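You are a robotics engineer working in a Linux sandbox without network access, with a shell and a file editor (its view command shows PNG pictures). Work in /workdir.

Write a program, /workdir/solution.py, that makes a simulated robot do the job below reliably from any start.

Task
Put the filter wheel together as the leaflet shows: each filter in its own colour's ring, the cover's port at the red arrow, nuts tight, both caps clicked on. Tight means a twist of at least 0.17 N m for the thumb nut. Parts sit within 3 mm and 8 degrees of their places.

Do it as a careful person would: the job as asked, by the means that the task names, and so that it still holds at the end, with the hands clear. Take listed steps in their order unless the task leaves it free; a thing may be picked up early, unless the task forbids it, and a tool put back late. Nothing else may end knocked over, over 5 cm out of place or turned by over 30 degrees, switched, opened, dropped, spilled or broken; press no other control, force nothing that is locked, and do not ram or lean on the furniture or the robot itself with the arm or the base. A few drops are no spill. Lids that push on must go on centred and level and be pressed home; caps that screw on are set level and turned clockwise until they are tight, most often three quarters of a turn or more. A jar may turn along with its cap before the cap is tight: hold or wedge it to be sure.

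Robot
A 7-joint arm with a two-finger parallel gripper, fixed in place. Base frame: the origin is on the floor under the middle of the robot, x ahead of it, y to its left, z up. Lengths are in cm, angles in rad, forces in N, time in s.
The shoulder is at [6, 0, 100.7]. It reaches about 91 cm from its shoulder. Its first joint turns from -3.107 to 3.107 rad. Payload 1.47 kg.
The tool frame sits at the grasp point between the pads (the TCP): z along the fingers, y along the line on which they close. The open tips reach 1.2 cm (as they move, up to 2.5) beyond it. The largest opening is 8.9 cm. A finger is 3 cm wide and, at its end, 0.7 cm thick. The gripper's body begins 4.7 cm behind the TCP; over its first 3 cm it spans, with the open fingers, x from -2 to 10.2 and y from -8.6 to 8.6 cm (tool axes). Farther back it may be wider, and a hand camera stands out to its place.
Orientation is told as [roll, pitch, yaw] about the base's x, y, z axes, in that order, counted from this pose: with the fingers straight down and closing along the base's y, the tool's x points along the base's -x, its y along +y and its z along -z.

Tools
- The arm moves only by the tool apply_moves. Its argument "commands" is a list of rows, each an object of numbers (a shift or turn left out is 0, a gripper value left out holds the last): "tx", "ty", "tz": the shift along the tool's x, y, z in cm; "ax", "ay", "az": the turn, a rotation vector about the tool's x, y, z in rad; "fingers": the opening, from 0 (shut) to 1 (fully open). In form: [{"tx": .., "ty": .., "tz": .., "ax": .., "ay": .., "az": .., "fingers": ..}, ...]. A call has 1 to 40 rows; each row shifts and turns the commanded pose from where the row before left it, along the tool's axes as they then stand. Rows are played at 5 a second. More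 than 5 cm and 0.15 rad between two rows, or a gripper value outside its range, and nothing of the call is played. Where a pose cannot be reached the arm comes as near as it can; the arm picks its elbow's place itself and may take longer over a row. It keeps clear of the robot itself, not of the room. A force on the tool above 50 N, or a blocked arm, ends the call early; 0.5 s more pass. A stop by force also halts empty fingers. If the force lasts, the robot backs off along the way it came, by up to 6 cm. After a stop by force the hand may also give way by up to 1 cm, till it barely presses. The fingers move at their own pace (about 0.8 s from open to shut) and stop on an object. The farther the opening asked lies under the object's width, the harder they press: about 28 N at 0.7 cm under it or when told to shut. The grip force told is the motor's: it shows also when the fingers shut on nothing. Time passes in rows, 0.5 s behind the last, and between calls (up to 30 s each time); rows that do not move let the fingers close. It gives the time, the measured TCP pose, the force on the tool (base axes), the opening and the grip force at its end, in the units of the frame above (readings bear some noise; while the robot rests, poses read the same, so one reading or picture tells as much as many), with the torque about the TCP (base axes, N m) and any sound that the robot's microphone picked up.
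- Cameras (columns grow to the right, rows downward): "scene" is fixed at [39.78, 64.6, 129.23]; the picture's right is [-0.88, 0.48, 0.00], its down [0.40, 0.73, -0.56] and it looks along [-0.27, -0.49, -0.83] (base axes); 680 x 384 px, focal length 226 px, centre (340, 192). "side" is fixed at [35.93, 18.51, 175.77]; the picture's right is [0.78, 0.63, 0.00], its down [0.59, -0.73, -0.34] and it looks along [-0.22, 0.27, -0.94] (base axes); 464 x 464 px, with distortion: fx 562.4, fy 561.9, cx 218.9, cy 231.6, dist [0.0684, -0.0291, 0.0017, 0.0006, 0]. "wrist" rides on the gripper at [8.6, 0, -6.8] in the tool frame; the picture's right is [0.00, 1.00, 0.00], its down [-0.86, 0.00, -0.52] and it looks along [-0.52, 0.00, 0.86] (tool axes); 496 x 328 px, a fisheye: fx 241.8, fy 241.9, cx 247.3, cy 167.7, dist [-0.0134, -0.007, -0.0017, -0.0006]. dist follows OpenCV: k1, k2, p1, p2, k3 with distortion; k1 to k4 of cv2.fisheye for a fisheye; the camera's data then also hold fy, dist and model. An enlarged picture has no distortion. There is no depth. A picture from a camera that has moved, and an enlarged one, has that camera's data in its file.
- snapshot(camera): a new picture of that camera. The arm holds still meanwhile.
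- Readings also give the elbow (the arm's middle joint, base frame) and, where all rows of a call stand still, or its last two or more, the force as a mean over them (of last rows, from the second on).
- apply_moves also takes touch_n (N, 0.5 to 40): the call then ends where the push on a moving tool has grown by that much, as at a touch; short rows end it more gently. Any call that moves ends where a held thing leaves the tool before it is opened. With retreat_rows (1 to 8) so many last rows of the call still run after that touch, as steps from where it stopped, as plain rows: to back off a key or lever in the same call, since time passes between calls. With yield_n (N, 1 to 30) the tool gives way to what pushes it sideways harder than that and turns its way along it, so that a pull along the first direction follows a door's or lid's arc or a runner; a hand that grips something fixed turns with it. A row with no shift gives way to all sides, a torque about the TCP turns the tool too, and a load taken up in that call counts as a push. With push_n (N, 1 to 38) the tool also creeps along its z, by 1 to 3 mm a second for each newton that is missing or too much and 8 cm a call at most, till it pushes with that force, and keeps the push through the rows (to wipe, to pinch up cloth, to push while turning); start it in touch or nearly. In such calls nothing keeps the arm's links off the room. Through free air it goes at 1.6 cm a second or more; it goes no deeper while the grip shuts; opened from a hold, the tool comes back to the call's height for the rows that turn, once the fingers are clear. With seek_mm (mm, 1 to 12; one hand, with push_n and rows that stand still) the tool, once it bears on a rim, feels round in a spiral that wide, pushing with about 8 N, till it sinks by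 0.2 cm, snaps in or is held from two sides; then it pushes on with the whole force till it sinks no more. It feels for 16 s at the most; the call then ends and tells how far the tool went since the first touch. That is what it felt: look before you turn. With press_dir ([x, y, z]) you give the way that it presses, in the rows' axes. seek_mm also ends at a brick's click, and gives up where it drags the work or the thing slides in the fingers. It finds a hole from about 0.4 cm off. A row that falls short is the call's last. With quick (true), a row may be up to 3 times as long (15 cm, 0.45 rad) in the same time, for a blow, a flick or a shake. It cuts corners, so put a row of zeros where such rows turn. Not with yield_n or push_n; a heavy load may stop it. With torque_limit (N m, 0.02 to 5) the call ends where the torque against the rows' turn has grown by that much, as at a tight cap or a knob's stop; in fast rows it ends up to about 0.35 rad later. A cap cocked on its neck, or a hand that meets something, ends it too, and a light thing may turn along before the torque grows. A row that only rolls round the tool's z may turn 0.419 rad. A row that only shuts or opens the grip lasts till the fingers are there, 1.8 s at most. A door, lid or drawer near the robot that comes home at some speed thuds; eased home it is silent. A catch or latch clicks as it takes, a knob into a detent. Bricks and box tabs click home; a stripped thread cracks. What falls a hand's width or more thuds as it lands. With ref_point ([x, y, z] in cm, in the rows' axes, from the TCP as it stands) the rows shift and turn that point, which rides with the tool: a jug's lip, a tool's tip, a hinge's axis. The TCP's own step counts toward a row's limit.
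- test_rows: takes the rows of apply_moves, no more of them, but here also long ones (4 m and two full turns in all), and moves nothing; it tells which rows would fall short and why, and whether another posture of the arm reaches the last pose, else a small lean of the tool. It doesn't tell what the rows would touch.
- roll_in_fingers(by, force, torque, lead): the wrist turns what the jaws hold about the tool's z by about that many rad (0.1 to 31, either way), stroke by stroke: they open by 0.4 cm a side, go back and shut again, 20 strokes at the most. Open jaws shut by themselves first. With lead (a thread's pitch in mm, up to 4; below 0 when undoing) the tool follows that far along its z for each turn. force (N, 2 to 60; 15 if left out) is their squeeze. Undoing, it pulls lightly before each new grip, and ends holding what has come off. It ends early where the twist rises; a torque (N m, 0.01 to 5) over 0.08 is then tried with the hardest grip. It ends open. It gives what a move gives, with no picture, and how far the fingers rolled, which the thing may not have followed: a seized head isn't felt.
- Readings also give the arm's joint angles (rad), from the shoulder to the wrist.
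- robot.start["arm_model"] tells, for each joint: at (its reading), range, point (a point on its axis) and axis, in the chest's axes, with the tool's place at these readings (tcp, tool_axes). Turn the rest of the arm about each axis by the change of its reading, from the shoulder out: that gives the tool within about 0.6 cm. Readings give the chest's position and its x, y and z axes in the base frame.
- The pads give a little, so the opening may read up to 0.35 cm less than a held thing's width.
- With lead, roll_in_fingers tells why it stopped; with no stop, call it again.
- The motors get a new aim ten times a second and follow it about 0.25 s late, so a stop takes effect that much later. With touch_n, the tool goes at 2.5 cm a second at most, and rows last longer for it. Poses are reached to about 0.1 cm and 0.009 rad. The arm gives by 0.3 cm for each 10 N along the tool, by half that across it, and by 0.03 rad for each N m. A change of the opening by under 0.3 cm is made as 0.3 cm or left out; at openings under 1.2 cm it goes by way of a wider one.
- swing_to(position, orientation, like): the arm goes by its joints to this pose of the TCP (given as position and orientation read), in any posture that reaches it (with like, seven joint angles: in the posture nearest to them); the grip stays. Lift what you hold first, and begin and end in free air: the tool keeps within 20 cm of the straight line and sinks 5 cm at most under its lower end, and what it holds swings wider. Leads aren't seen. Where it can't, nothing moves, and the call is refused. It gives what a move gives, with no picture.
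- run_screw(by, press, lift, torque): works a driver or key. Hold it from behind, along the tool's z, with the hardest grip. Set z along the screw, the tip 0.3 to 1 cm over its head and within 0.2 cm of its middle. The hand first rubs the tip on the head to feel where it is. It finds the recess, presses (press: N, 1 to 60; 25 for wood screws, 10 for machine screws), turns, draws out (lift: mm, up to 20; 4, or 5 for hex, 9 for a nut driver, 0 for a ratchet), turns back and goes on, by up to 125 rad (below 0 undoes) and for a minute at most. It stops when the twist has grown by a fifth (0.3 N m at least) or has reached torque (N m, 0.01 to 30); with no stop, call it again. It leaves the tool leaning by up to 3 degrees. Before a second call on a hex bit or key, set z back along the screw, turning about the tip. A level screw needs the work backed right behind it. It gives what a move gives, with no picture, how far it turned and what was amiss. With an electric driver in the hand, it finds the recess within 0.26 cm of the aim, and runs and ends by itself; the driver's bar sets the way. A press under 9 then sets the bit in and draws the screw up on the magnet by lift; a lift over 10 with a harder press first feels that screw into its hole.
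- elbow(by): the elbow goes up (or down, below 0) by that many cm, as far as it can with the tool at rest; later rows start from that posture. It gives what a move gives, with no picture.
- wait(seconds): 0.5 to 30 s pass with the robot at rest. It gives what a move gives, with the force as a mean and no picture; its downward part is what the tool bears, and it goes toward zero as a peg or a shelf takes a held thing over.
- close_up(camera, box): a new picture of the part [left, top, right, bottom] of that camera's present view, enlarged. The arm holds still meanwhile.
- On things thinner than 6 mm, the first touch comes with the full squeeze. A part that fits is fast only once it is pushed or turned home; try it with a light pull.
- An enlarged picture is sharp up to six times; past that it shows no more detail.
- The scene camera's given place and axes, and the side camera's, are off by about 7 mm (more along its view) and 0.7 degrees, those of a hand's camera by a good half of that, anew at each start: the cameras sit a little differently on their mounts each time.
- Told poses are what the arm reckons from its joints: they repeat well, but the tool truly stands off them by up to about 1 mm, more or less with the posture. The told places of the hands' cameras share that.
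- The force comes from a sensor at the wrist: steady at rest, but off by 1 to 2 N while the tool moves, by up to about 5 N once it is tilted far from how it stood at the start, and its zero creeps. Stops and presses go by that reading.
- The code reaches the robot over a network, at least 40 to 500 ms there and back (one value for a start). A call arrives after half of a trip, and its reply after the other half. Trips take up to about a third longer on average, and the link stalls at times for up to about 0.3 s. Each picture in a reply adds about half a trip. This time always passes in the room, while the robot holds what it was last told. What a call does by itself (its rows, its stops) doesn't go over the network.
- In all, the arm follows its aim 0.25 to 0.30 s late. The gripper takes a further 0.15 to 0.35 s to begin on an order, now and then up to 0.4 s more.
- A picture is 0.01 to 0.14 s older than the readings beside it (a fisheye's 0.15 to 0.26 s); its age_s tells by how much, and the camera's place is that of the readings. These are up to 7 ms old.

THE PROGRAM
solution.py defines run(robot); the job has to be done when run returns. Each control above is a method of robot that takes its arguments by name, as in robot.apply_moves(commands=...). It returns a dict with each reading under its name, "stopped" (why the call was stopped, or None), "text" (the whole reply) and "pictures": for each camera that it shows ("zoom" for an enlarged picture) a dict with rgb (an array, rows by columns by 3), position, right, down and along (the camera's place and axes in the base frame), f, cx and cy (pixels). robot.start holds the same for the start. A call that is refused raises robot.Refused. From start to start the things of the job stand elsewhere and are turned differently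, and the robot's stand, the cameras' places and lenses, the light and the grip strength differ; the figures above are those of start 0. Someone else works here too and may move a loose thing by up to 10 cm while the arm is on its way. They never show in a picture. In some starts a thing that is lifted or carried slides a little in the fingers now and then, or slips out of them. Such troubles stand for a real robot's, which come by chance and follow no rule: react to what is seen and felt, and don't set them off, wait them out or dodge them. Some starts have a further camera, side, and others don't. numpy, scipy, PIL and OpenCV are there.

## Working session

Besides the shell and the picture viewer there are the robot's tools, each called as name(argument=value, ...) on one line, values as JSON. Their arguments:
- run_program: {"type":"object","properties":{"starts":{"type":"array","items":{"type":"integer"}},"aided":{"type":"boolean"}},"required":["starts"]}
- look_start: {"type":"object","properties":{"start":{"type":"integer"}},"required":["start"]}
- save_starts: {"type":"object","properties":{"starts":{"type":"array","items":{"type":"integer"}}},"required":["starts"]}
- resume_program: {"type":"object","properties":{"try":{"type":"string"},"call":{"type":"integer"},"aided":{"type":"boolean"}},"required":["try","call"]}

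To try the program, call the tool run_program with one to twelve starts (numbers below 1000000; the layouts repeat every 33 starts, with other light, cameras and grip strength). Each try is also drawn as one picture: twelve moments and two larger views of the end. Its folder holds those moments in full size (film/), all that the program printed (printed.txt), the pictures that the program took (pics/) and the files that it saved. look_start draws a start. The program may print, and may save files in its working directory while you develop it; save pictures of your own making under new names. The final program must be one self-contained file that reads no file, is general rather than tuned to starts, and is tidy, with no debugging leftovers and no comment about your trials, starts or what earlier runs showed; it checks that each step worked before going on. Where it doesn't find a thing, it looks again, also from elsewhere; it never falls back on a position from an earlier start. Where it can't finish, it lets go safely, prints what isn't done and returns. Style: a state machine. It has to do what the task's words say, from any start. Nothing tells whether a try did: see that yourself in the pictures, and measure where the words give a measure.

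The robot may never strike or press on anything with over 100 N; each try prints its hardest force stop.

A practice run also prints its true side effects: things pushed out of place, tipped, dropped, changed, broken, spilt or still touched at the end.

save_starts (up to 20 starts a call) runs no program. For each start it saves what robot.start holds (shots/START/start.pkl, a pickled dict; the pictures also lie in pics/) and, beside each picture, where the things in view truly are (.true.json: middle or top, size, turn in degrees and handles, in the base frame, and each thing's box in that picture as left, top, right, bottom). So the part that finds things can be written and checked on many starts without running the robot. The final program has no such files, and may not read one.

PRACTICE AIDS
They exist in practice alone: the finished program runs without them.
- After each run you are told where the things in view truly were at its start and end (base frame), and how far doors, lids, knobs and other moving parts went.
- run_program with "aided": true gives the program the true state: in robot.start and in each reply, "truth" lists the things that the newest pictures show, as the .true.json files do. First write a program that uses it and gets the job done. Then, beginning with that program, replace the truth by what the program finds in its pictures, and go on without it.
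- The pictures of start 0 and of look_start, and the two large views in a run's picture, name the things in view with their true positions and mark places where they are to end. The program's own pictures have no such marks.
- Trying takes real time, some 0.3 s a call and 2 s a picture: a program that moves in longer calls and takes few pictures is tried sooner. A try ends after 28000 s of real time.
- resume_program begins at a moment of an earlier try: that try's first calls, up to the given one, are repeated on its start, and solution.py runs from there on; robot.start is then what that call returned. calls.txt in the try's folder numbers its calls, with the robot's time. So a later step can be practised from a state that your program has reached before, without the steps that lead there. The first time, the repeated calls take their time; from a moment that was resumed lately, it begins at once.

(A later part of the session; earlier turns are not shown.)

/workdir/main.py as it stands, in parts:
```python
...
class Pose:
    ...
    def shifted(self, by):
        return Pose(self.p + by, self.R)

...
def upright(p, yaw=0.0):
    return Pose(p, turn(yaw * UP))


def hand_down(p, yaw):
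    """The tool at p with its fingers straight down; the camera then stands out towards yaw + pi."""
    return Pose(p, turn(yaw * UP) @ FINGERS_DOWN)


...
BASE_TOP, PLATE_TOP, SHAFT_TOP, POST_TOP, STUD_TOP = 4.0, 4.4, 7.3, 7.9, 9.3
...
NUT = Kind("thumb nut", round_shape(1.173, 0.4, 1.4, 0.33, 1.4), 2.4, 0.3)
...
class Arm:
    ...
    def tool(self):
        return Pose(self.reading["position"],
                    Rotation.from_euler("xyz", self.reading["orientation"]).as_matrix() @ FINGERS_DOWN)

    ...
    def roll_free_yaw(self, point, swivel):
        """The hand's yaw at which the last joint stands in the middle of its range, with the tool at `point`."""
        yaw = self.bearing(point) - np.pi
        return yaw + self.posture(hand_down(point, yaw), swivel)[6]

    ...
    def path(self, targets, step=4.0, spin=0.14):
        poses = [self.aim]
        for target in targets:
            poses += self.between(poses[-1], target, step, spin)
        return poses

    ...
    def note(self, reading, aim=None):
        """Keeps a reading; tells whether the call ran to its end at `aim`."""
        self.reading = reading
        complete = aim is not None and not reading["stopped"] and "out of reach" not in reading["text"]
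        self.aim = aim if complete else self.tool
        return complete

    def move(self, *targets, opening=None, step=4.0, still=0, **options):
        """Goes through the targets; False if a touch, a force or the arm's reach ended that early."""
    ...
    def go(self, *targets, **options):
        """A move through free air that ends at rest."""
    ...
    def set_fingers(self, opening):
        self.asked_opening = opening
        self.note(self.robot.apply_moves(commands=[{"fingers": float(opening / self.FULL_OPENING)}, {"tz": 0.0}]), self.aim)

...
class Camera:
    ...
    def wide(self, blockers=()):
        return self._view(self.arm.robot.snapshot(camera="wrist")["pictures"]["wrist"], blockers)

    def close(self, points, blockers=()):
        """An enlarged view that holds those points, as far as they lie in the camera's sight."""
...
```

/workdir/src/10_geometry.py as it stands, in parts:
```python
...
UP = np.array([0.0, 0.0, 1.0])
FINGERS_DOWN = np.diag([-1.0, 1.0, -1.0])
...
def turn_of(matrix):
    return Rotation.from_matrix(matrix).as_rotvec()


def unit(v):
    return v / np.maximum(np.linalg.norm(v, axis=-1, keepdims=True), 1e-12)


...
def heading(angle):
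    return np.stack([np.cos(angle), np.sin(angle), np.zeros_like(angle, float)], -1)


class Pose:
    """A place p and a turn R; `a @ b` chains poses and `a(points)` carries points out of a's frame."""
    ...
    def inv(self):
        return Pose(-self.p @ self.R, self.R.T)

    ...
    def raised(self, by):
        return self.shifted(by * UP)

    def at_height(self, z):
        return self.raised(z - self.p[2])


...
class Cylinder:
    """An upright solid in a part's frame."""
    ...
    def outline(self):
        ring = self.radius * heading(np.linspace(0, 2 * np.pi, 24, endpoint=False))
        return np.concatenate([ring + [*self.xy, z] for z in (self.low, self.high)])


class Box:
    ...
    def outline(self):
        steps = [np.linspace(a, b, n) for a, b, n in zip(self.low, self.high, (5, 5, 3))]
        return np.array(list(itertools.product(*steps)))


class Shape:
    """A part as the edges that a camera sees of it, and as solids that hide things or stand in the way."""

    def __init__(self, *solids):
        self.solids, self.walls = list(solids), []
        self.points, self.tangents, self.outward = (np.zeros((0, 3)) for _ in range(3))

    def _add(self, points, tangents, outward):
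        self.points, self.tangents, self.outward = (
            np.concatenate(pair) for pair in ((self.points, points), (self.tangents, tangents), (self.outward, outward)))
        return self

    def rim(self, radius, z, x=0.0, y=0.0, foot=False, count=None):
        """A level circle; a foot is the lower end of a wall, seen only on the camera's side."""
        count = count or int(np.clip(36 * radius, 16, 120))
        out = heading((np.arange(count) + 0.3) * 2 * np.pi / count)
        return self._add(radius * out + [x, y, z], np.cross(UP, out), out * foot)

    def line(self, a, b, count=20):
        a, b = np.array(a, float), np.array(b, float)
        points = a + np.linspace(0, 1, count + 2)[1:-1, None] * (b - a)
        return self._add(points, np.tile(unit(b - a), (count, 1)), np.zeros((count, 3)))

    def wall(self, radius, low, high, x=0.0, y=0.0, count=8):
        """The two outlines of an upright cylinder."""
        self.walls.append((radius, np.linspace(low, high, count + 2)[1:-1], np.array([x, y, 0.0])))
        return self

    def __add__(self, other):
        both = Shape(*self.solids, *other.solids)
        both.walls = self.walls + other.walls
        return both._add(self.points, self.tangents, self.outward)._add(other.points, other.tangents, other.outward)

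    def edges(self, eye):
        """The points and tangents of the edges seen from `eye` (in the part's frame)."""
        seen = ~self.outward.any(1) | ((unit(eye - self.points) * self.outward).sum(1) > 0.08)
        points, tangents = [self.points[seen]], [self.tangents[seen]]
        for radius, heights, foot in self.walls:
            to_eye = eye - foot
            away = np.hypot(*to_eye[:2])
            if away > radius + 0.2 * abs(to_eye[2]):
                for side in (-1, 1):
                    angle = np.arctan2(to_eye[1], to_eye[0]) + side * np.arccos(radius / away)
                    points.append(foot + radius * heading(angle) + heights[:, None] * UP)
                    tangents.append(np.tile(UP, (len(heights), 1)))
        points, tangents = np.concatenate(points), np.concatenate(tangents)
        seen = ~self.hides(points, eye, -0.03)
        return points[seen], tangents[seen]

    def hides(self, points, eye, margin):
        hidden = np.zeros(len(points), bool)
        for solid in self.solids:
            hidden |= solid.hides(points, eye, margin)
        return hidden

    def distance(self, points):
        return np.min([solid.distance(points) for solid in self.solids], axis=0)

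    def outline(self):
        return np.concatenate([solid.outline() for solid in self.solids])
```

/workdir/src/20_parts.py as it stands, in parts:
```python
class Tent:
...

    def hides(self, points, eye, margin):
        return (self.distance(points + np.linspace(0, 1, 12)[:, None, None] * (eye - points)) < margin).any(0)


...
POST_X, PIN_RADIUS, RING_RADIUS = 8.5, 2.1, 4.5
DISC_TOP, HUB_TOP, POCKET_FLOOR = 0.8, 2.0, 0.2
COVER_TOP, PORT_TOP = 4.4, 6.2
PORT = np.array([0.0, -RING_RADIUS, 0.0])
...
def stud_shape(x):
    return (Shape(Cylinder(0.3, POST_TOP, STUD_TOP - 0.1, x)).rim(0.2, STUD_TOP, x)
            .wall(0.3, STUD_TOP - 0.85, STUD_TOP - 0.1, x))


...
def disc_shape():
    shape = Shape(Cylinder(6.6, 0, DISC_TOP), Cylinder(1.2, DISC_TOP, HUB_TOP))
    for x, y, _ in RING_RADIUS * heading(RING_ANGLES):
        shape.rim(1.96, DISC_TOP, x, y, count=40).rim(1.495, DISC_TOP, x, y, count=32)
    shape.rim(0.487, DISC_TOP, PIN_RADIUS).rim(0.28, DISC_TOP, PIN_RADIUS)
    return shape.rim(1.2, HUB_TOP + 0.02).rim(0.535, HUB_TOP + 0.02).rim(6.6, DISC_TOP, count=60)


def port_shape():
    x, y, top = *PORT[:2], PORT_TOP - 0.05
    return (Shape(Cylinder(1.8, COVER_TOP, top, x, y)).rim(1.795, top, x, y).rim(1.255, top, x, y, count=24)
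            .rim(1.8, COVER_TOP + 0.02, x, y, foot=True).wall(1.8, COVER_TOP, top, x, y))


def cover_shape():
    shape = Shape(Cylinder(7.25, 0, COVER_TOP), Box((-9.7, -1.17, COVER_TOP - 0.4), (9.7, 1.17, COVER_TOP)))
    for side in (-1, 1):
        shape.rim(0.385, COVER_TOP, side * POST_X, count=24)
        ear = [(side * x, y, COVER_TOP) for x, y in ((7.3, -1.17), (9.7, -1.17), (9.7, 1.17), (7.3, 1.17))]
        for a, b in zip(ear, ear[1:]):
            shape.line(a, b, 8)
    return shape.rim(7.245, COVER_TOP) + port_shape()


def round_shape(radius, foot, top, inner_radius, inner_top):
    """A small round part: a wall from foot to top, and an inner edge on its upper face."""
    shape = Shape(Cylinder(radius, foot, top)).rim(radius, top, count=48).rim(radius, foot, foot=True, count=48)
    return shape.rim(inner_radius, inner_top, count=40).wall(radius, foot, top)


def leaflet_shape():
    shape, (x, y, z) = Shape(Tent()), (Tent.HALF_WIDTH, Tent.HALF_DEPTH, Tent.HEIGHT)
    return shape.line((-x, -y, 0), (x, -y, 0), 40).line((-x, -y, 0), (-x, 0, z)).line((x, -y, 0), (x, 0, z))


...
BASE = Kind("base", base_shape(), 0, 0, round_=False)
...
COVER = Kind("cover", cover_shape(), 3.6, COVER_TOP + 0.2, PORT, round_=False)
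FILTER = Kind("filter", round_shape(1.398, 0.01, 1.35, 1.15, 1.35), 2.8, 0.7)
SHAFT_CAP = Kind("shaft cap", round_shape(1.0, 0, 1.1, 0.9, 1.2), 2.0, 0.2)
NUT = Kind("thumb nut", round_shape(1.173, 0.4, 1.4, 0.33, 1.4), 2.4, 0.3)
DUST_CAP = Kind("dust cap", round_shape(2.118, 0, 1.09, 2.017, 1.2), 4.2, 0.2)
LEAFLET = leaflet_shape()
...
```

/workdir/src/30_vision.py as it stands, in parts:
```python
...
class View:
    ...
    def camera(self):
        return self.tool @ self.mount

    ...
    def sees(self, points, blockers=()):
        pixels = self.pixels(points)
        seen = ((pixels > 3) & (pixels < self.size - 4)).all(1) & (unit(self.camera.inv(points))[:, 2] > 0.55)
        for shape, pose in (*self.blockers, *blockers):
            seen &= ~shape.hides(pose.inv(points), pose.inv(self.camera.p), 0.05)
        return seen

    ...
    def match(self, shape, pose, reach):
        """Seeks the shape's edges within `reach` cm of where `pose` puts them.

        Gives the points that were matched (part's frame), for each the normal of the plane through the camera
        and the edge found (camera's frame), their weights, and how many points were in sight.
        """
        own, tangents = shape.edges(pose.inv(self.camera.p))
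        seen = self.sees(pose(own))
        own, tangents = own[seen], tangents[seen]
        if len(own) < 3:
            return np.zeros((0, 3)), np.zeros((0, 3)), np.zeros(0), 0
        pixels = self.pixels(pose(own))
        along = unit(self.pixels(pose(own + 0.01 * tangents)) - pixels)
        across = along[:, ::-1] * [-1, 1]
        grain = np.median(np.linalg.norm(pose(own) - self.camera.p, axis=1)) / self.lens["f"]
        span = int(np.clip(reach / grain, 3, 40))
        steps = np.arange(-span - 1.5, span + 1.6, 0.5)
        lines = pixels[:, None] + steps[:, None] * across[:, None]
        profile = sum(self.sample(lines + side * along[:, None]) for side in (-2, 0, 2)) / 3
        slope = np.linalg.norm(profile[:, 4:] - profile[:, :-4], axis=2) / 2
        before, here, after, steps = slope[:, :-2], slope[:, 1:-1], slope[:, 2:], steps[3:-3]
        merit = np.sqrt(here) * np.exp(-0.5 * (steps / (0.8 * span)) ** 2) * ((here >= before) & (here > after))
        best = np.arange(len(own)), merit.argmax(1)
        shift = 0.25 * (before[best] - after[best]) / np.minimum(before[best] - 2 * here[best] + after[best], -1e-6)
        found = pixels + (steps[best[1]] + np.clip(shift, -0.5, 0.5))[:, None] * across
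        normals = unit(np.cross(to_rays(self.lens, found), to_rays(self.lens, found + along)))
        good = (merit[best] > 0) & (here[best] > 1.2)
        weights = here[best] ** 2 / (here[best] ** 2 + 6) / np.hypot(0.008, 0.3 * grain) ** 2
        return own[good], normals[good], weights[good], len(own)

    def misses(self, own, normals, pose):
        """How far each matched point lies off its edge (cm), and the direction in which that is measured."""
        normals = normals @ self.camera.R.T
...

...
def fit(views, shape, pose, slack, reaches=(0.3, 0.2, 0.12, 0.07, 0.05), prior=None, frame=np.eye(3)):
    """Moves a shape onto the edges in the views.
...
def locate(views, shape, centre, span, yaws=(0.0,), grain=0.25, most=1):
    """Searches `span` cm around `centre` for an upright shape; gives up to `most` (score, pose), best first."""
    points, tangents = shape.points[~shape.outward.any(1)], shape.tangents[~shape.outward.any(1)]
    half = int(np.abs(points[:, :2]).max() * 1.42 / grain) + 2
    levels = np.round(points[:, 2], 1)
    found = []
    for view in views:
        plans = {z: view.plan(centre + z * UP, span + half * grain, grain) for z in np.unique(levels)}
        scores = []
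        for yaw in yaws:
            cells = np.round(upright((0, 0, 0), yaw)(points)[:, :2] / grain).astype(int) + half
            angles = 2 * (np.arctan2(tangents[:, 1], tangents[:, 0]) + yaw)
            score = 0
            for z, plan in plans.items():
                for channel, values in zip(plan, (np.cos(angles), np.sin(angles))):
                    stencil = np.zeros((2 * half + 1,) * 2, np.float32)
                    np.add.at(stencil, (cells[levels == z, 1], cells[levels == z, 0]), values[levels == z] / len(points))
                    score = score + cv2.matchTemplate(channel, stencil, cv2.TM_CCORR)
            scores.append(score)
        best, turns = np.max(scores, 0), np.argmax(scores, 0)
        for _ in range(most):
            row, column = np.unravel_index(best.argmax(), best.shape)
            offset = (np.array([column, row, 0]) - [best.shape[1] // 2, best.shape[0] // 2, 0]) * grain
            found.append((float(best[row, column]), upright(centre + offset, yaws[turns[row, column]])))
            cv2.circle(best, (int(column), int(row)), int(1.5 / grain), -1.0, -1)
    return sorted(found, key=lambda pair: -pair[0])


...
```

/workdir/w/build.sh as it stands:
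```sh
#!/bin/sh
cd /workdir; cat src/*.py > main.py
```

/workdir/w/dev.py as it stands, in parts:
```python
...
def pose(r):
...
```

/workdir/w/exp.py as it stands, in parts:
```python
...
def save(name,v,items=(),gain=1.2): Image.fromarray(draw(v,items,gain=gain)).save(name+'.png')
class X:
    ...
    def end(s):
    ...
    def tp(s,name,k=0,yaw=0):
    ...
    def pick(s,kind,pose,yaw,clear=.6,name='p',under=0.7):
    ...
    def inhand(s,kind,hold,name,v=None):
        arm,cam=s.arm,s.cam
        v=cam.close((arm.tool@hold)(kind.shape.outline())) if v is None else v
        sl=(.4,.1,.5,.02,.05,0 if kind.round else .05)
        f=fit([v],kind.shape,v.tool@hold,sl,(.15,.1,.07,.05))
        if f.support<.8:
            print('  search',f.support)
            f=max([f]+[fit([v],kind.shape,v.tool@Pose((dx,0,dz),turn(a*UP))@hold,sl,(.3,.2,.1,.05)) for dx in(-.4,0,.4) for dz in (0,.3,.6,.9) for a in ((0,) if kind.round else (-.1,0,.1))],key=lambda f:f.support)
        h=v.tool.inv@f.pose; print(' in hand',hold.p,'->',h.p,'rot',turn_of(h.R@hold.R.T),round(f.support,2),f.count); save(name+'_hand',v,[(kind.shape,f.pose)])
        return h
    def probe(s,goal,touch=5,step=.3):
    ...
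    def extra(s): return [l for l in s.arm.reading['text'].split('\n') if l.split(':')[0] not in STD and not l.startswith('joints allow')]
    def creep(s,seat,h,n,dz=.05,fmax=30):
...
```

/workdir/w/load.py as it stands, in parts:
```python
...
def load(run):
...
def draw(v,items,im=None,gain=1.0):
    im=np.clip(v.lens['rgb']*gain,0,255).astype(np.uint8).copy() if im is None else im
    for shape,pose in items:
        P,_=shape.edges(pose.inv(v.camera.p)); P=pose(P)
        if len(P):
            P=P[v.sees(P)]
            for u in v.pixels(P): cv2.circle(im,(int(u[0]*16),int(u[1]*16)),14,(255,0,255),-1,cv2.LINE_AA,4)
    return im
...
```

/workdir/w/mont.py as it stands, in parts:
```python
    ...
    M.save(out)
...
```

View /workdir/w/a.png

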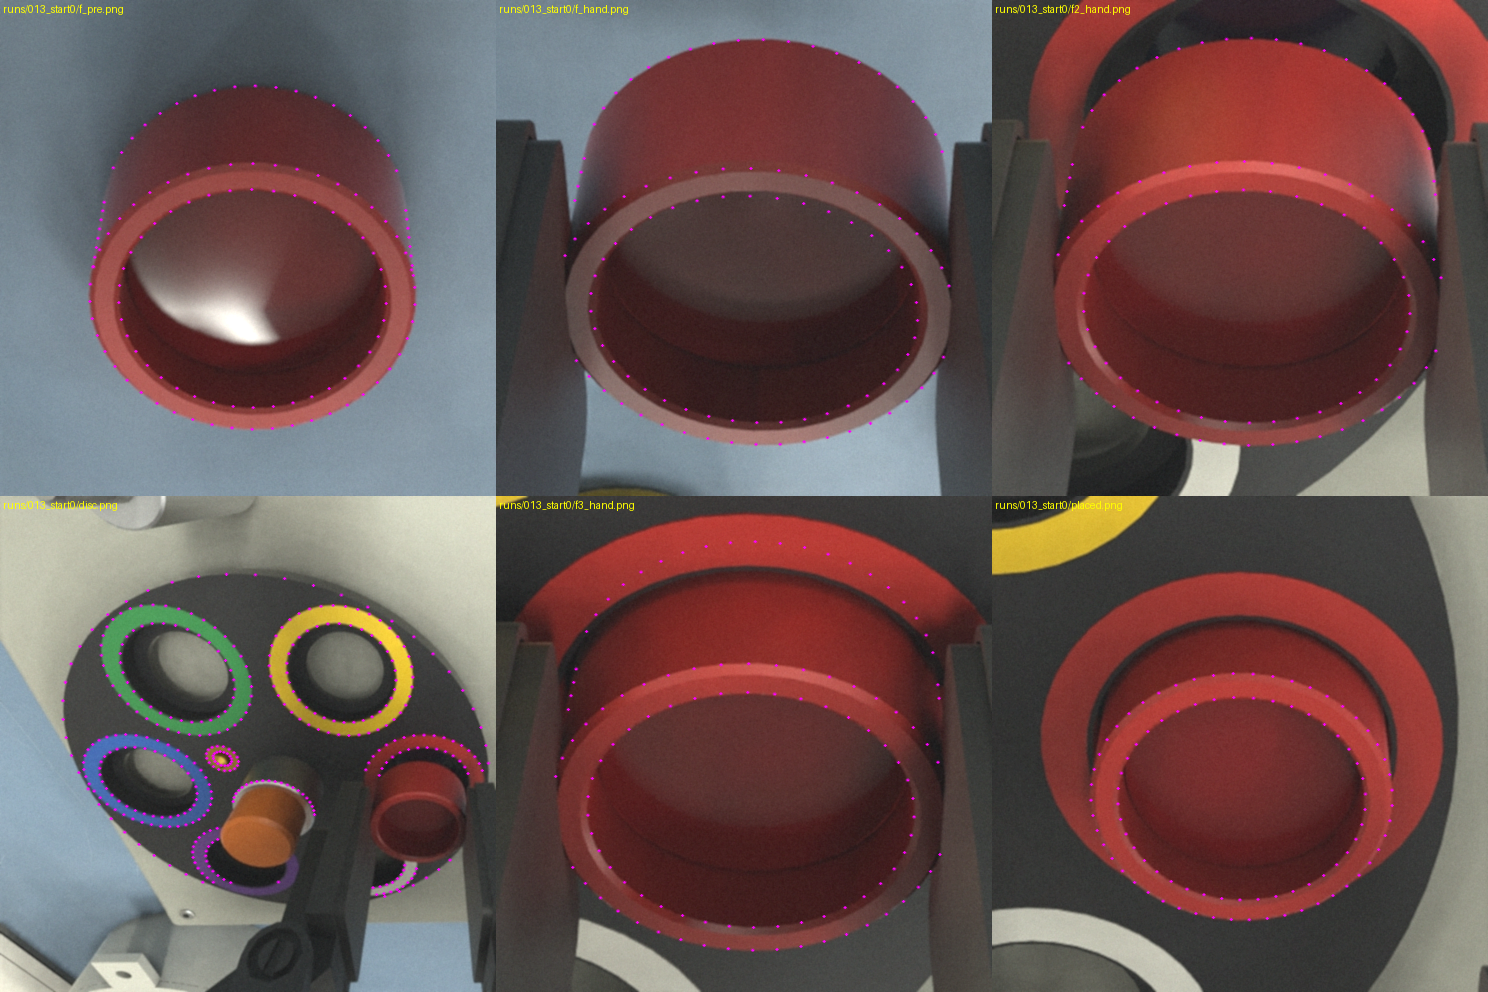

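```bash
cd /workdir; python3 - <<'E'
p='src/10_geometry.py'; s=open(p).read()
a=s.index('class Shape:'); b=s.index('    def hides(self, points, eye, margin):\n        hidden')
s=s[:a]+'''class Shape:
    """A part as the edges that a camera sees of it, and as solids that hide things or stand in the way.

    An edge point is a row of four vectors: its place, its tangent, the step to the other edge of its chamfer
    (the light decides which of the two shows), and for the foot of a wall the direction from which it is seen.
    """

    def __init__(self, *solids):
        self.solids, self.walls, self.rows = list(solids), [], np.zeros((0, 4, 3))

    @staticmethod
    def _rows(points, tangents, chamfer=0.0, outward=0.0):
        return np.stack(np.broadcast_arrays(points, tangents, chamfer, outward), 1)

    def rim(self, radius, z, x=0.0, y=0.0, foot=False, count=None, chamfer=(0.0, 0.0)):
        """A level circle; its chamfer goes so far outwards and upwards."""
        count = count or int(np.clip(36 * radius, 16, 120))
        out = heading((np.arange(count) + 0.3) * 2 * np.pi / count)
        rows = self._rows(radius * out + [x, y, z], np.cross(UP, out), chamfer[0] * out + chamfer[1] * UP, out * foot)
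        self.rows = np.concatenate([self.rows, rows])
        return self

    def line(self, a, b, count=20):
        a, b = np.array(a, float), np.array(b, float)
        points = a + np.linspace(0, 1, count + 2)[1:-1, None] * (b - a)
        self.rows = np.concatenate([self.rows, self._rows(points, unit(b - a))])
        return self

    def wall(self, radius, low, high, x=0.0, y=0.0, count=8):
        """The two outlines of an upright cylinder."""
        self.walls.append((radius, np.linspace(low, high, count + 2)[1:-1], np.array([x, y, 0.0])))
        return self

    def __add__(self, other):
        both = Shape(*self.solids, *other.solids)
        both.walls, both.rows = self.walls + other.walls, np.concatenate([self.rows, other.rows])
        return both

    @property
    def points(self):
        return self.rows[:, 0]

    def edges(self, eye):
        """The rows of the edge points seen from `eye` (in the part's frame)."""
        outward = self.rows[:, 3]
        rows = [self.rows[~outward.any(1) | ((unit(eye - self.points) * outward).sum(1) > 0.08)]]
        for radius, heights, foot in self.walls:
            to_eye = eye - foot
            away = np.hypot(*to_eye[:2])
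            if away > radius + 0.2 * abs(to_eye[2]):
                for side in (-1, 1):
                    angle = np.arctan2(to_eye[1], to_eye[0]) + side * np.arccos(radius / away)
                    rows.append(self._rows(foot + radius * heading(angle) + heights[:, None] * UP, UP))
        rows = np.concatenate(rows)
        return rows[~self.hides(rows[:, 0], eye, -0.03)]

'''+s[b:]
open(p,'w').write(s)
p='src/30_vision.py'; s=open(p).read()
s=s.replace('''        own, tangents = shape.edges(pose.inv(self.camera.p))
        seen = self.sees(pose(own))
        own, tangents = own[seen], tangents[seen]
''','''        rows = shape.edges(pose.inv(self.camera.p))
        own, tangents, chamfers, _ = rows[self.sees(pose(rows[:, 0]))].transpose(1, 0, 2)
''')
s=s.replace('''        good = (merit[best] > 0)''','''        off = [np.abs(self.misses(points, normals, pose)[0]) for points in (own, own + chamfers)]
        own = own + chamfers * (off[1] < off[0])[:, None]
        good = (merit[best] > 0)''')
s=s.replace("points, tangents = shape.points[~shape.outward.any(1)], shape.tangents[~shape.outward.any(1)]","points, tangents = shape.rows[~shape.rows[:, 3].any(1), :2].transpose(1, 0, 2)")
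open(p,'w').write(s)
p='src/20_parts.py'; s=open(p).read()
s=s.replace("DISC_TOP, HUB_TOP, POCKET_FLOOR = 0.8, 2.0, 0.2","DISC_TOP, HUB_TOP, POCKET_FLOOR = 0.74, 1.96, 0.22").replace("rim(1.2, HUB_TOP + 0.02).rim(0.535, HUB_TOP + 0.02)","rim(1.2, HUB_TOP).rim(0.535, HUB_TOP)")
a=s.index('def port_shape'); b=s.index('def cover_shape')
s=s[:a]+'''def port_shape():
    x, y, top = *PORT[:2], PORT_TOP - 0.06
    shape = Shape(Cylinder(1.8, COVER_TOP, top, x, y)).rim(1.795, top, x, y, chamfer=(-0.06, 0.06))
    shape.rim(1.25, top, x, y, count=24, chamfer=(0.06, 0.06))
    return shape.rim(1.8, COVER_TOP + 0.02, x, y, foot=True).wall(1.8, COVER_TOP, top, x, y)


'''+s[b:]
a=s.index('def round_shape'); b=s.index('def leaflet_shape')
s=s[:a]+'''def round_shape(radius, foot, top, chamfer, bore=None):
    shape = Shape(Cylinder(radius, foot, top - chamfer)).rim(radius, foot, foot=True, count=48).wall(radius, foot, top)
    shape.rim(radius, top - chamfer, count=48, chamfer=(-chamfer, chamfer))
    return shape.rim(bore, top - chamfer, count=40, chamfer=(chamfer, chamfer)) if bore else shape


'''+s[b:]
s=s.replace("round_shape(1.398, 0.01, 1.35, 1.15, 1.35)","round_shape(1.398, 0, 1.4, 0.05, 1.15)").replace("round_shape(1.0, 0, 1.1, 0.9, 1.2)","round_shape(1.0, 0, 1.2, 0.1)").replace("round_shape(1.173, 0.4, 1.4, 0.33, 1.4)","round_shape(1.173, 0.4, 1.4, 0, 0.33)").replace("round_shape(2.118, 0, 1.09, 2.017, 1.2)","round_shape(2.118, 0, 1.2, 0.1)")
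open(p,'w').write(s)
p='w/load.py'; s=open(p).read()
s=s.replace("P,_=shape.edges(pose.inv(v.camera.p)); P=pose(P)","P=pose(shape.edges(pose.inv(v.camera.p))[:,0])")
open(p,'w').write(s)
p='w/exp.py'; s=open(p).read()
s=s.replace("sl=(.4,.1,.5,.02,.05,0 if kind.round else .05)","sl=(.4,.1,.5,.003 if kind is not COVER else .05,.03,0 if kind.round else .05)").replace("(.15,.1,.07,.05))","(.15,.1,.07,.05),frame=v.tool.R)").replace("(.3,.2,.1,.05)) for","(.3,.2,.1,.05),frame=v.tool.R) for")
open(p,'w').write(s)
E
sh w/build.sh; python3 - <<'E'
import sys; sys.path.insert(0,'/workdir/w')
from load import *
for run,kind,idx,h0 in (('013_start0',FILTER,(1,2),[.051,-.031,3.253]),('012_start0',SHAFT_CAP,(1,2),[.023,-.013,2.71])):
  st,told,mount,V,L=load(run)
  for i in idx:
    v=V[i]
    for d in ((0,0,0),(.1,0,0),(-.1,0,0),(0,0,.15),(0,0,-.1),(-.15,0,.15)):
        f=fit([v],kind.shape,v.tool@Pose(np.add(h0,d),FINGERS_DOWN),(.4,.1,.5,.003,.02,0),(.15,.1,.07,.05),frame=v.tool.R); h=v.tool.inv@f.pose
        print(i,d,h.p,turn_of(h.R@FINGERS_DOWN),round(f.support,2))
E
cat > solution.py <<'E'
import sys; sys.path[:0]=['/workdir','/workdir/w']
from exp import *
def run(robot):
    x=X(robot,'013_start0'); arm,cam=x.arm,x.cam
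    try:
        b=x.S['base'].at_height(74.06)
        c=x.tp('wheel cover').at_height(74.05)
        arm.go(arm.tool.at_height(92))
        h=x.pick(COVER,c,c.yaw,name='c',under=2)
        seat=b.raised(4.0-.0)
        t=seat@h.inv
        arm.go(arm.tool.raised(6)); print(arm.force,arm.reading['torque'])
        arm.go(t.raised(6)); v=cam.wide(); h=x.inhand(COVER,h,'c2',v); t=seat@h.inv
        arm.go(t.raised(2)); v=cam.wide(); h=x.inhand(COVER,h,'c3',v);  t=seat@h.inv
        v.blockers.append((COVER.shape,v.tool@h)); f=fit([v],BASE.shape,b,(1,1,.05,0,0,.1)); print('base',f.pose.p,b.p,f.pose.yaw,f.support,f.count); save('base',v,[(BASE.shape,f.pose)])
        for k in (-1,1):
            v=cam.close(b([[k*8.5+i,j,z] for i in(-1.5,1.5) for j in(-1.5,1.5) for z in (7,10.5)])); save(f'ear{k}',v,[(BASE.shape,b),(COVER.shape,v.tool@h)])
        arm.go(t.raised(1.7))
        x.probe(t.raised(-.8),touch=5,step=.2); print((seat.inv@arm.tool@h).p)
        x.creep(seat,h,3,.07,10)
        arm.set_fingers(4.8); arm.go(arm.tool.raised(8))
        v=cam.close(seat(COVER.shape.outline())); f=fit([v],COVER.shape,seat,(1,1,1,.02,.02,.1)); print('placed',(b.inv@f.pose).p,(b.inv@f.pose).yaw,f.pose.tilt,f.support); save('placed',v,[(COVER.shape,f.pose)])
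        x.S['cover']=f.pose
    finally: x.end()
E
```

```text
1 (0, 0, 0) [0.033 0.007 3.279] [-0.002 -0.006  0.   ] 0.93
1 (0.1, 0, 0) [0.034 0.007 3.278] [-0.002 -0.006  0.   ] 0.93
1 (-0.1, 0, 0) [0.081 0.01  3.242] [0.    0.029 0.   ] 0.82
1 (0, 0, 0.15) [-0.105 -0.01   3.514] [-0.     0.023 -0.   ] 0.8
1 (0, 0, -0.1) [0.081 0.01  3.241] [-0.    0.03  0.  ] 0.82
1 (-0.15, 0, 0.15) [0.033 0.007 3.279] [-0.002 -0.006  0.   ] 0.93
2 (0, 0, 0) [0.028 0.003 3.285] [-0.002 -0.008 -0.   ] 0.96
2 (0.1, 0, 0) [0.028 0.003 3.285] [-0.002 -0.008 -0.   ] 0.96
2 (-0.1, 0, 0) [0.028 0.003 3.285] [-0.002 -0.008 -0.   ] 0.96
2 (0, 0, 0.15) [-0.098 -0.009  3.487] [-0.001 -0.     0.   ] 0.77
2 (0, 0, -0.1) [0.029 0.003 3.284] [-0.002 -0.008 -0.   ] 0.96
2 (-0.15, 0, 0.15) [0.028 0.003 3.286] [-0.002 -0.008 -0.   ] 0.96
1 (0, 0, 0) [0.028 0.001 2.655] [-0.    -0.001  0.   ] 0.91
1 (0.1, 0, 0) [0.027 0.001 2.656] [-0.    -0.001  0.   ] 0.91
1 (-0.1, 0, 0) [0.05  0.002 2.625] [-0.    -0.005  0.   ] 0.91
1 (0, 0, 0.15) [0.027 0.001 2.656] [-0.    -0.001  0.   ] 0.91
1 (0, 0, -0.1) [0.05  0.002 2.624] [-0.    -0.005  0.   ] 0.91
1 (-0.15, 0, 0.15) [0.027 0.001 2.656] [-0.    -0.001  0.   ] 0.91
2 (0, 0, 0) [0.043 0.004 2.641] [-0.  0.  0.] 0.8
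2 (0.1, 0, 0) [0.045 0.004 2.637] [-0.001 -0.     0.   ] 0.8
2 (-0.1, 0, 0) [0.057 0.003 2.62 ] [-0.    -0.003  0.   ] 0.85
2 (0, 0, 0.15) [0.042 0.004 2.642] [-0.     0.001  0.   ] 0.8
2 (0, 0, -0.1) [0.066 0.006 2.61 ] [-0.    -0.003  0.   ] 0.85
2 (-0.15, 0, 0.15) [0.041 0.004 2.643] [-0.     0.001  0.   ] 0.82
```

resume_program(try="runs/013_start0", call=118)

```text
start 0: the program ran to its end; ended at 235 s after 24 calls; force stops 0; side effects: none; picture: runs/014_start0/film.png
truly, at the start (base frame, cm): filter wheel base middle [13.7, 43.4, 78.6], turned 1.0 degrees; filter disc middle [-14.8, 36.6, 75.0], turned -89.0 degrees; camera filter middle [32.7, 42.2, 74.7], turned -4.0 degrees; camera filter middle [30.7, 33.2, 74.7], turned 74.0 degrees; camera filter middle [53.5, 38.9, 74.7], turned 174.0 degrees; camera filter middle [39.7, 43.4, 74.7], turned 20.0 degrees; camera filter middle [36.2, 35.7, 74.7], turned -112.0 degrees; camera filter middle [17.6, 30.5, 74.7], turned 109.0 degrees; wheel cover middle [-8.7, 54.6, 77.1], turned 1.0 degrees; shaft cap middle [31.6, 50.6, 74.6], turned -60.0 degrees; thumb nut middle [35.9, 49.5, 74.7], turned -7.0 degrees; thumb nut middle [42.8, 57.8, 74.7], turned 2.0 degrees; dust cap middle [28.3, 57.7, 74.6], turned -79.0 degrees
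truly, at the end (base frame, cm): filter wheel base middle [13.7, 43.4, 78.6], turned 1.0 degrees; filter disc middle [13.7, 43.4, 79.4], turned 1.0 degrees; camera filter middle [13.7, 38.9, 79.3], turned -92.0 degrees; camera filter middle [30.7, 33.2, 74.7], turned 74.0 degrees; camera filter middle [53.5, 38.9, 74.7], turned 174.0 degrees; camera filter middle [39.7, 43.4, 74.7], turned 20.0 degrees; camera filter middle [36.2, 35.7, 74.7], turned -112.0 degrees; camera filter middle [17.6, 30.5, 74.7], turned 109.0 degrees; wheel cover middle [13.7, 43.4, 81.1], turned 1.0 degrees; thumb nut middle [35.9, 49.5, 74.7], turned -7.0 degrees; thumb nut middle [42.8, 57.8, 74.7], turned 2.0 degrees; dust cap middle [28.3, 57.7, 74.6], turned -79.0 degrees; leaflet middle [4.8, 77.8, 87.3], turned 12.0 degrees
c pre [-8.624 54.543 74.051] 0.011910535316527023 0.91
 down True [-0.019  0.076 -0.022]
 grip 3.52 27.8 [ 0.08 -0.09  0.14]
 lifted 3.52 [-0.1  -0.25 -1.22] [-0.05, -0.03, 0.0]
 in hand [-0.036  4.409  7.018] -> [-0.037  4.496  7.01 ] rot [-0.002 -0.003 -0.001] 0.94 237
[ 0.22 -0.38 -1.26] [-0.03, 0.01, 0.01]
 in hand [-0.037  4.496  7.01 ] -> [-0.013  4.485  7.018] rot [-0.001  0.003 -0.001] 0.88 236
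 in hand [-0.013  4.485  7.018] -> [-0.018  4.486  7.019] rot [ 0.001 -0.001  0.   ] 0.91 236
base [13.747 43.398 74.037] [13.697 43.397 74.06 ] 0.010405038809537227 0.9166666666666666 48
 probe False stopped in row 12: the force on the tool changed by as much as was asked; the commanded pose now lies on the row's line, as far along as the tool got [13.8  38.96 85.1 ] [ 0.  -0.3  0.2] []
[0.036 0.083 0.044]
   z [0.037 0.093 0.044] F [-0.29 -0.18 -0.23] 3.52 []
   z [0.026 0.058 0.043] F [ 0.21 -0.57  2.12] 3.52 []
   z [0.026 0.068 0.043] F [ 0.36 -1.63  4.56] 3.52 []
placed [0.023 0.025 4.059] -0.00571233879287963 0.0011765019098565976 0.9201277955271565
```

```bash
cd /workdir; R=runs/014_start0; python3 w/mont.py w/a.png 4 .95 $R/c_pre.png $R/c_hand.png $R/c2_hand.png $R/c3_hand.png $R/base.png $R/ear-1.png $R/ear1.png $R/placed.png
```

```text
(no output)
```

View /workdir/w/a.png

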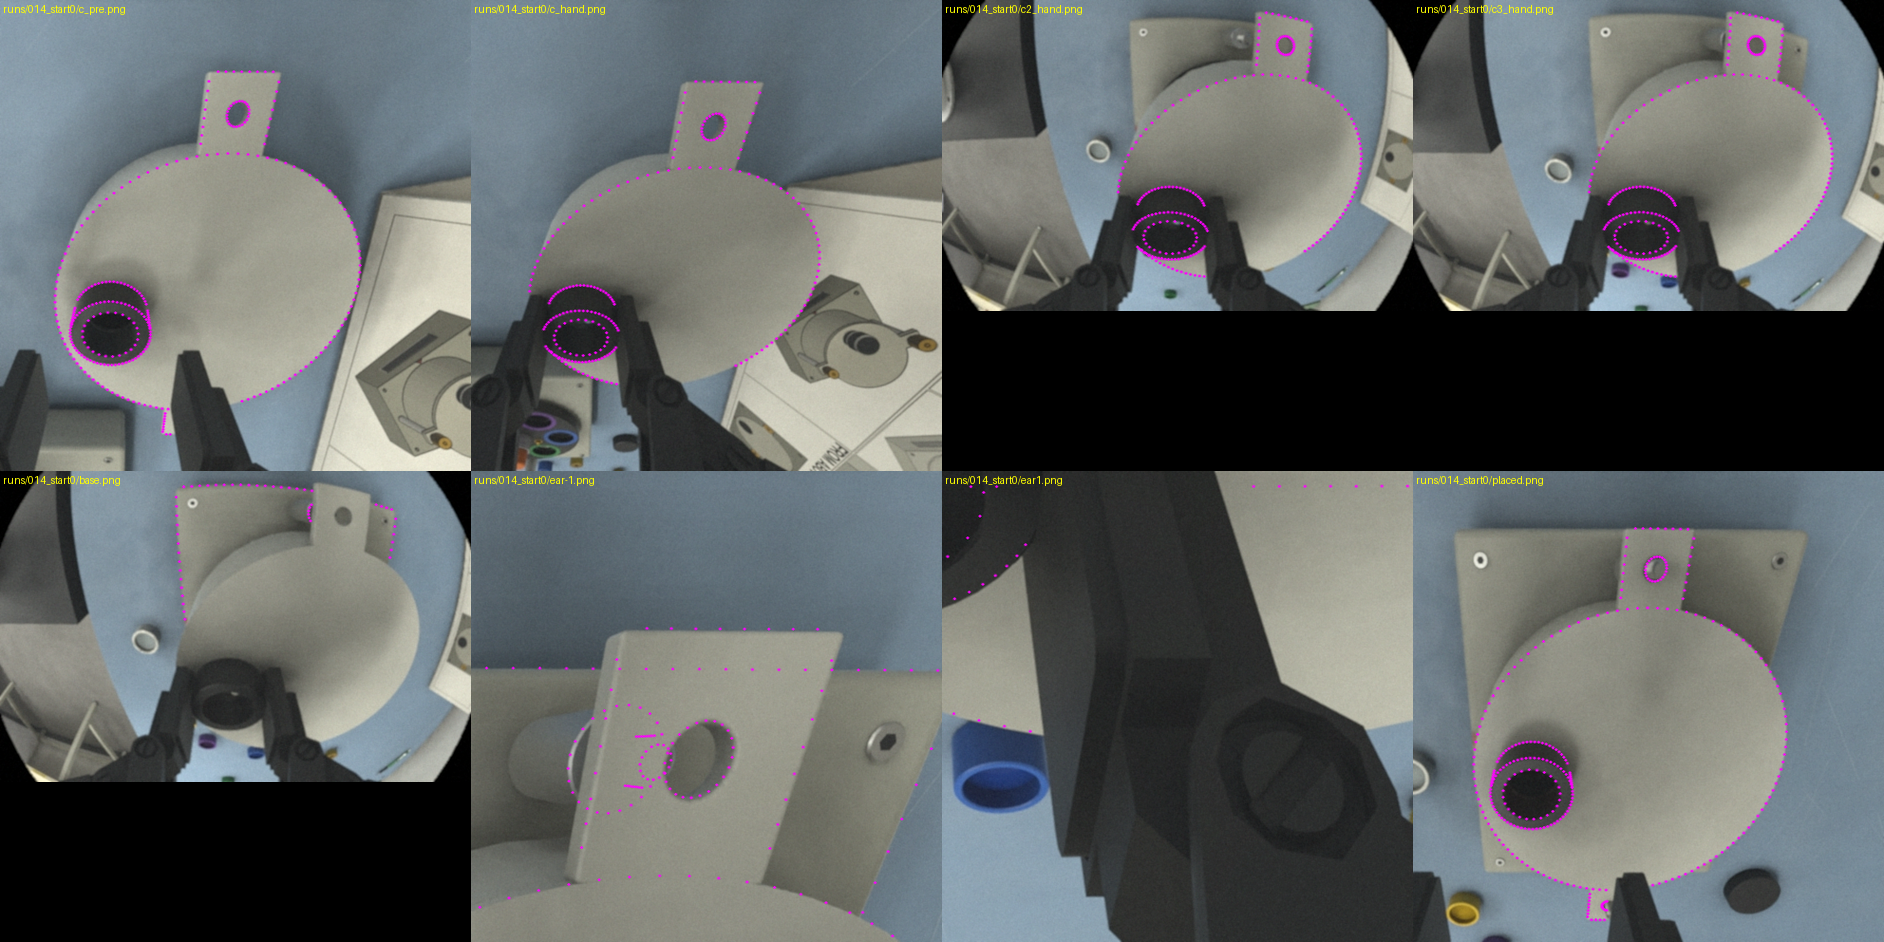

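```bash
cd /workdir; cat > solution.py <<'E'
import sys; sys.path[:0]=['/workdir','/workdir/w']
from exp import *
def run(robot):
    x=X(robot,'014_start0'); arm,cam=x.arm,x.cam
    try:
        b=x.S['base'].at_height(74.06); cv=x.S['cover']
        c=x.tp('thumb nut').at_height(74.07)
        y0=arm.roll_free_yaw(c.p,.5)
        h=x.pick(NUT,c,y0,name='n')
        seat=b@upright((8.5,0,STUD_TOP)); y0=arm.roll_free_yaw(seat.p,.5)
        t=hand_down((0,0,0),y0); t=t.shifted(seat.p-(t@h).p)
        arm.go(arm.tool.at_height(92),t.at_height(92),t.raised(1.2))
        v=cam.close(np.r_[(arm.tool@h)(NUT.shape.outline()),b([[7,1.5,8.4],[10,1.5,8.4],[7,-1.5,8.4],[10,-1.5,8.4]])]); h=x.inhand(NUT,h,'n2',v)
        v.blockers.append((NUT.shape,v.tool@h)); f=fit([v],COVER.shape,cv,(1,1,.05,0,0,0)); print('cover',f.pose.p,cv.p,f.support,f.count)
        ref=stud_shape(8.5); g=fit([v],ref,b,(.1,.1,.03,0,0,0),(.1,.05)); print('stud',g.pose.p,b.p,g.support,g.count); save('stud',v,[(COVER.shape,f.pose),(ref,g.pose)])
        seat=g.pose@upright((8.5,0,STUD_TOP)); t=t.shifted(seat.p-(t@h).p)
        arm.go(t.raised(.25))
        x.probe(t.raised(-.9),touch=3,step=.1); print((seat.inv@arm.tool@h).p)
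        x.creep(seat,h,3,.05,4)
        x.S['h']=h; x.S['seat']=seat; x.end(); print('call',x.R.n)
        for k in range(4):
            r=x.R.roll_in_fingers(by=18.85,force=15,torque=0.25,lead=1); arm.note(r); print((seat.inv@arm.tool@h).p,arm.force,r['torque'],arm.opening,r['time_s'],x.extra())
            arm.move(arm.aim,still=2); v=cam.close((arm.tool@h)(NUT.shape.outline())); S=Shape().rim(1.173,1.4).rim(.33,1.4)
            f=max((fit([v],S,seat.raised(z),(.02,.02,1,0,0,0),(.15,.1,.05)) for z in np.arange(-1,.2,.15)),key=lambda f:f.support); print('  nut',(seat.inv@f.pose).p,f.support); save(f'roll{k}',v,[(S,f.pose)])
            if 'tight' in r['text'] or 'twist' in r['text']: pass
    finally: x.R.save()
E
```

```text
(no output)
```

resume_program(try="runs/014_start0", call=142)

```text
start 0: the program ran to its end; ended at 449 s after 26 calls; force stops 0; side effects: none; picture: runs/015_start0/film.png
truly, at the start (base frame, cm): filter wheel base middle [13.7, 43.4, 78.6], turned 1.0 degrees; filter disc middle [-14.8, 36.6, 75.0], turned -89.0 degrees; camera filter middle [32.7, 42.2, 74.7], turned -4.0 degrees; camera filter middle [30.7, 33.2, 74.7], turned 74.0 degrees; camera filter middle [53.5, 38.9, 74.7], turned 174.0 degrees; camera filter middle [39.7, 43.4, 74.7], turned 20.0 degrees; camera filter middle [36.2, 35.7, 74.7], turned -112.0 degrees; camera filter middle [17.6, 30.5, 74.7], turned 109.0 degrees; wheel cover middle [-8.7, 54.6, 77.1], turned 1.0 degrees; shaft cap middle [31.6, 50.6, 74.6], turned -60.0 degrees; thumb nut middle [35.9, 49.5, 74.7], turned -7.0 degrees; thumb nut middle [42.8, 57.8, 74.7], turned 2.0 degrees; dust cap middle [28.3, 57.7, 74.6], turned -79.0 degrees
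truly, at the end (base frame, cm): filter wheel base middle [13.7, 43.4, 78.6], turned 1.0 degrees; filter disc middle [13.7, 43.4, 79.4], turned 1.0 degrees; camera filter middle [13.7, 38.8, 79.3], turned -93.0 degrees; camera filter middle [30.7, 33.2, 74.7], turned 74.0 degrees; camera filter middle [53.5, 38.9, 74.7], turned 174.0 degrees; camera filter middle [39.7, 43.4, 74.7], turned 20.0 degrees; camera filter middle [36.2, 35.7, 74.7], turned -112.0 degrees; camera filter middle [17.6, 30.5, 74.7], turned 109.0 degrees; wheel cover middle [13.7, 43.4, 81.1], turned 1.0 degrees; thumb nut middle [22.2, 43.5, 83.1], turned -19.0 degrees; thumb nut middle [42.8, 57.8, 74.7], turned 2.0 degrees; dust cap middle [28.3, 57.7, 74.6], turned -79.0 degrees; leaflet middle [4.8, 77.8, 87.3], turned 12.0 degrees
n pre [35.897 49.509 74.121] -0.12217304764075654 0.97
 down True [-0.027 -0.059 -0.058]
 grip 2.4 24.3 [-0.05  0.18 -0.29]
 lifted 2.4 [-0.05  0.14 -0.65] [-0.03, 0.0, 0.01]
 in hand [0.078 0.005 2.809] -> [0.098 0.009 2.713] rot [ 0.001  0.001 -0.   ] 0.98 110
 in hand [0.098 0.009 2.713] -> [0.088 0.006 2.725] rot [ 0.001  0.001 -0.   ] 0.98 110
cover [13.665 43.485 78.133] [13.719 43.421 78.119] 0.54 50
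stud [13.686 43.419 74.058] [13.697 43.397 74.06 ] 0.7931034482758621 29
 probe False stopped in row 6: the force on the tool changed by as much as was asked; the commanded pose now lies on the row's line, as far along as the tool got [22.21 43.47 85.86] [ 0.4  1.1 -1.2] []
[ 0.02   0.023 -0.223]
   z [ 0.02   0.033 -0.223] F [0.1  0.37 0.78] 2.4 []
   z [ 0.02   0.033 -0.223] F [-0.12 -0.82  3.41] 2.4 []
   z [ 0.02   0.033 -0.223] F [-0.13 -0.77  3.45] 2.4 []
call 14
[ 0.005  0.004 -0.543] [ 0.14  0.25 -0.15] [-0.01, 0.01, 0.01] 3.6 322.3 ['fingers rolled: 18.675', 'strokes: 7']
  nut [ 0.006 -0.002 -0.58 ] 0.9655172413793104
[ 0.001 -0.055 -0.803] [-0.05  0.18 -0.44] [-0.02, -0.01, 0.0] 3.6 387.6 ['fingers rolled: 15.882', 'strokes: 6']
  nut [ 0.001 -0.004 -0.808] 0.9827586206896551
[-0.064  0.036 -0.853] [ 0.15  0.37 -0.1 ] [-0.07, -0.03, 0.01] 3.68 432.5 ['fingers rolled: 3.595', 'strokes: 5', 'stopped: the twist at the wrist rose to the torque asked for']
  nut [-0.006  0.009 -0.878] 0.9137931034482759
[-0.015 -0.022 -0.852] [-0.24  0.31 -0.04] [-0.06, -0.03, 0.01] 3.56 448.1 ['fingers rolled: 0.524', 'strokes: 2', 'stopped: the twist at the wrist rose to the torque asked for']
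  nut [ 0.    -0.022 -0.86 ] 0.9482758620689655
```

```bash
cd /workdir; R=runs/015_start0; python3 w/mont.py w/a.png 4 .9 $R/n_pre.png $R/n_hand.png $R/n2_hand.png $R/stud.png $R/roll[0123].png; cut -c1-420 $R/trace.txt | grep roll_in
python3 - <<'E'
import pickle
L=pickle.load(open('/workdir/runs/015_start0/log.pkl','rb'))
for n,k,r in L:
    if n=='roll_in_fingers': print({a:b for a,b in r.items() if a in('stopped','fingers rolled','strokes','heard')}, list(r))
E
```

```text
  #15 roll_in_fingers[0] {'by': 18.85, 'force': 15, 'torque': 0.25, 'lead': 1} t=322.3 p=[22.18, 43.62, 85.54] o=[0.002, -0.005, 1.854] F=[0.14, 0.25, -0.15] T=[-0.01, 0.01, 0.01] w=3.6/0.1 j=[0.754, 0.152, 0.468, 2.222, -0.091, 0.782, 2.569] ['fingers rolled: 18.675', 'strokes: 7'] (124.6s)
  #18 roll_in_fingers[0] {'by': 18.85, 'force': 15, 'torque': 0.25, 'lead': 1} t=387.6 p=[22.18, 43.56, 85.28] o=[-0.002, -0.005, 1.667] F=[-0.05, 0.18, -0.44] T=[-0.02, -0.01, 0.0] w=3.6/0.1 j=[0.845, 0.148, 0.375, 2.229, -0.077, 0.77, 2.745] ['fingers rolled: 15.882', 'strokes: 6'] (136.9s)
  #21 roll_in_fingers[0] {'by': 18.85, 'force': 15, 'torque': 0.25, 'lead': 1} t=432.5 p=[22.22, 43.55, 85.23] o=[0.002, 0.005, -0.153] F=[0.15, 0.37, -0.1] T=[-0.07, -0.03, 0.01] w=3.68/0.1 j=[0.421, 0.204, 0.806, 2.22, -0.201, 0.789, -1.628] ['fingers rolled: 3.595', 'strokes: 5', 'stopped: the twist at the wrist rose to the torque asked for'] (99.7s)
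  #24 roll_in_fingers[0] {'by': 18.85, 'force': 15, 'torque': 0.25, 'lead': 1} t=448.1 p=[22.28, 43.55, 85.23] o=[0.002, 0.009, 0.373] F=[-0.24, 0.31, -0.04] T=[-0.06, -0.03, 0.01] w=3.56/0.0 j=[0.351, 0.227, 0.88, 2.213, -0.232, 0.799, -2.133] ['fingers rolled: 0.524', 'strokes: 2', 'stopped: the twist at the wrist rose to the torque asked for'] (29.6s)
{'stopped': None, 'fingers rolled': 18.675, 'strokes': 7} ['stopped', 'text', 'time_s', 'position', 'orientation', 'wrist_force', 'mean force', 'torque', 'grip_width', 'grasp_force', 'joint angles', 'elbow', 'chest position', 'chest axes', 'fingers rolled', 'strokes', 'pictures']
{'stopped': None, 'fingers rolled': 15.882, 'strokes': 6} ['stopped', 'text', 'time_s', 'position', 'orientation', 'wrist_force', 'mean force', 'torque', 'grip_width', 'grasp_force', 'joint angles', 'elbow', 'chest position', 'chest axes', 'fingers rolled', 'strokes', 'pictures']
{'stopped': 'the twist at the wrist rose to the torque asked for', 'fingers rolled': 3.595, 'strokes': 5} ['stopped', 'text', 'time_s', 'position', 'orientation', 'wrist_force', 'mean force', 'torque', 'grip_width', 'grasp_force', 'joint angles', 'elbow', 'chest position', 'chest axes', 'fingers rolled', 'strokes', 'pictures']
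{'stopped': 'the twist at the wrist rose to the torque asked for', 'fingers rolled': 0.524, 'strokes': 2} ['stopped', 'text', 'time_s', 'position', 'orientation', 'wrist_force', 'mean force', 'torque', 'grip_width', 'grasp_force', 'joint angles', 'elbow', 'chest position', 'chest axes', 'fingers rolled', 'strokes', 'pictures']
```

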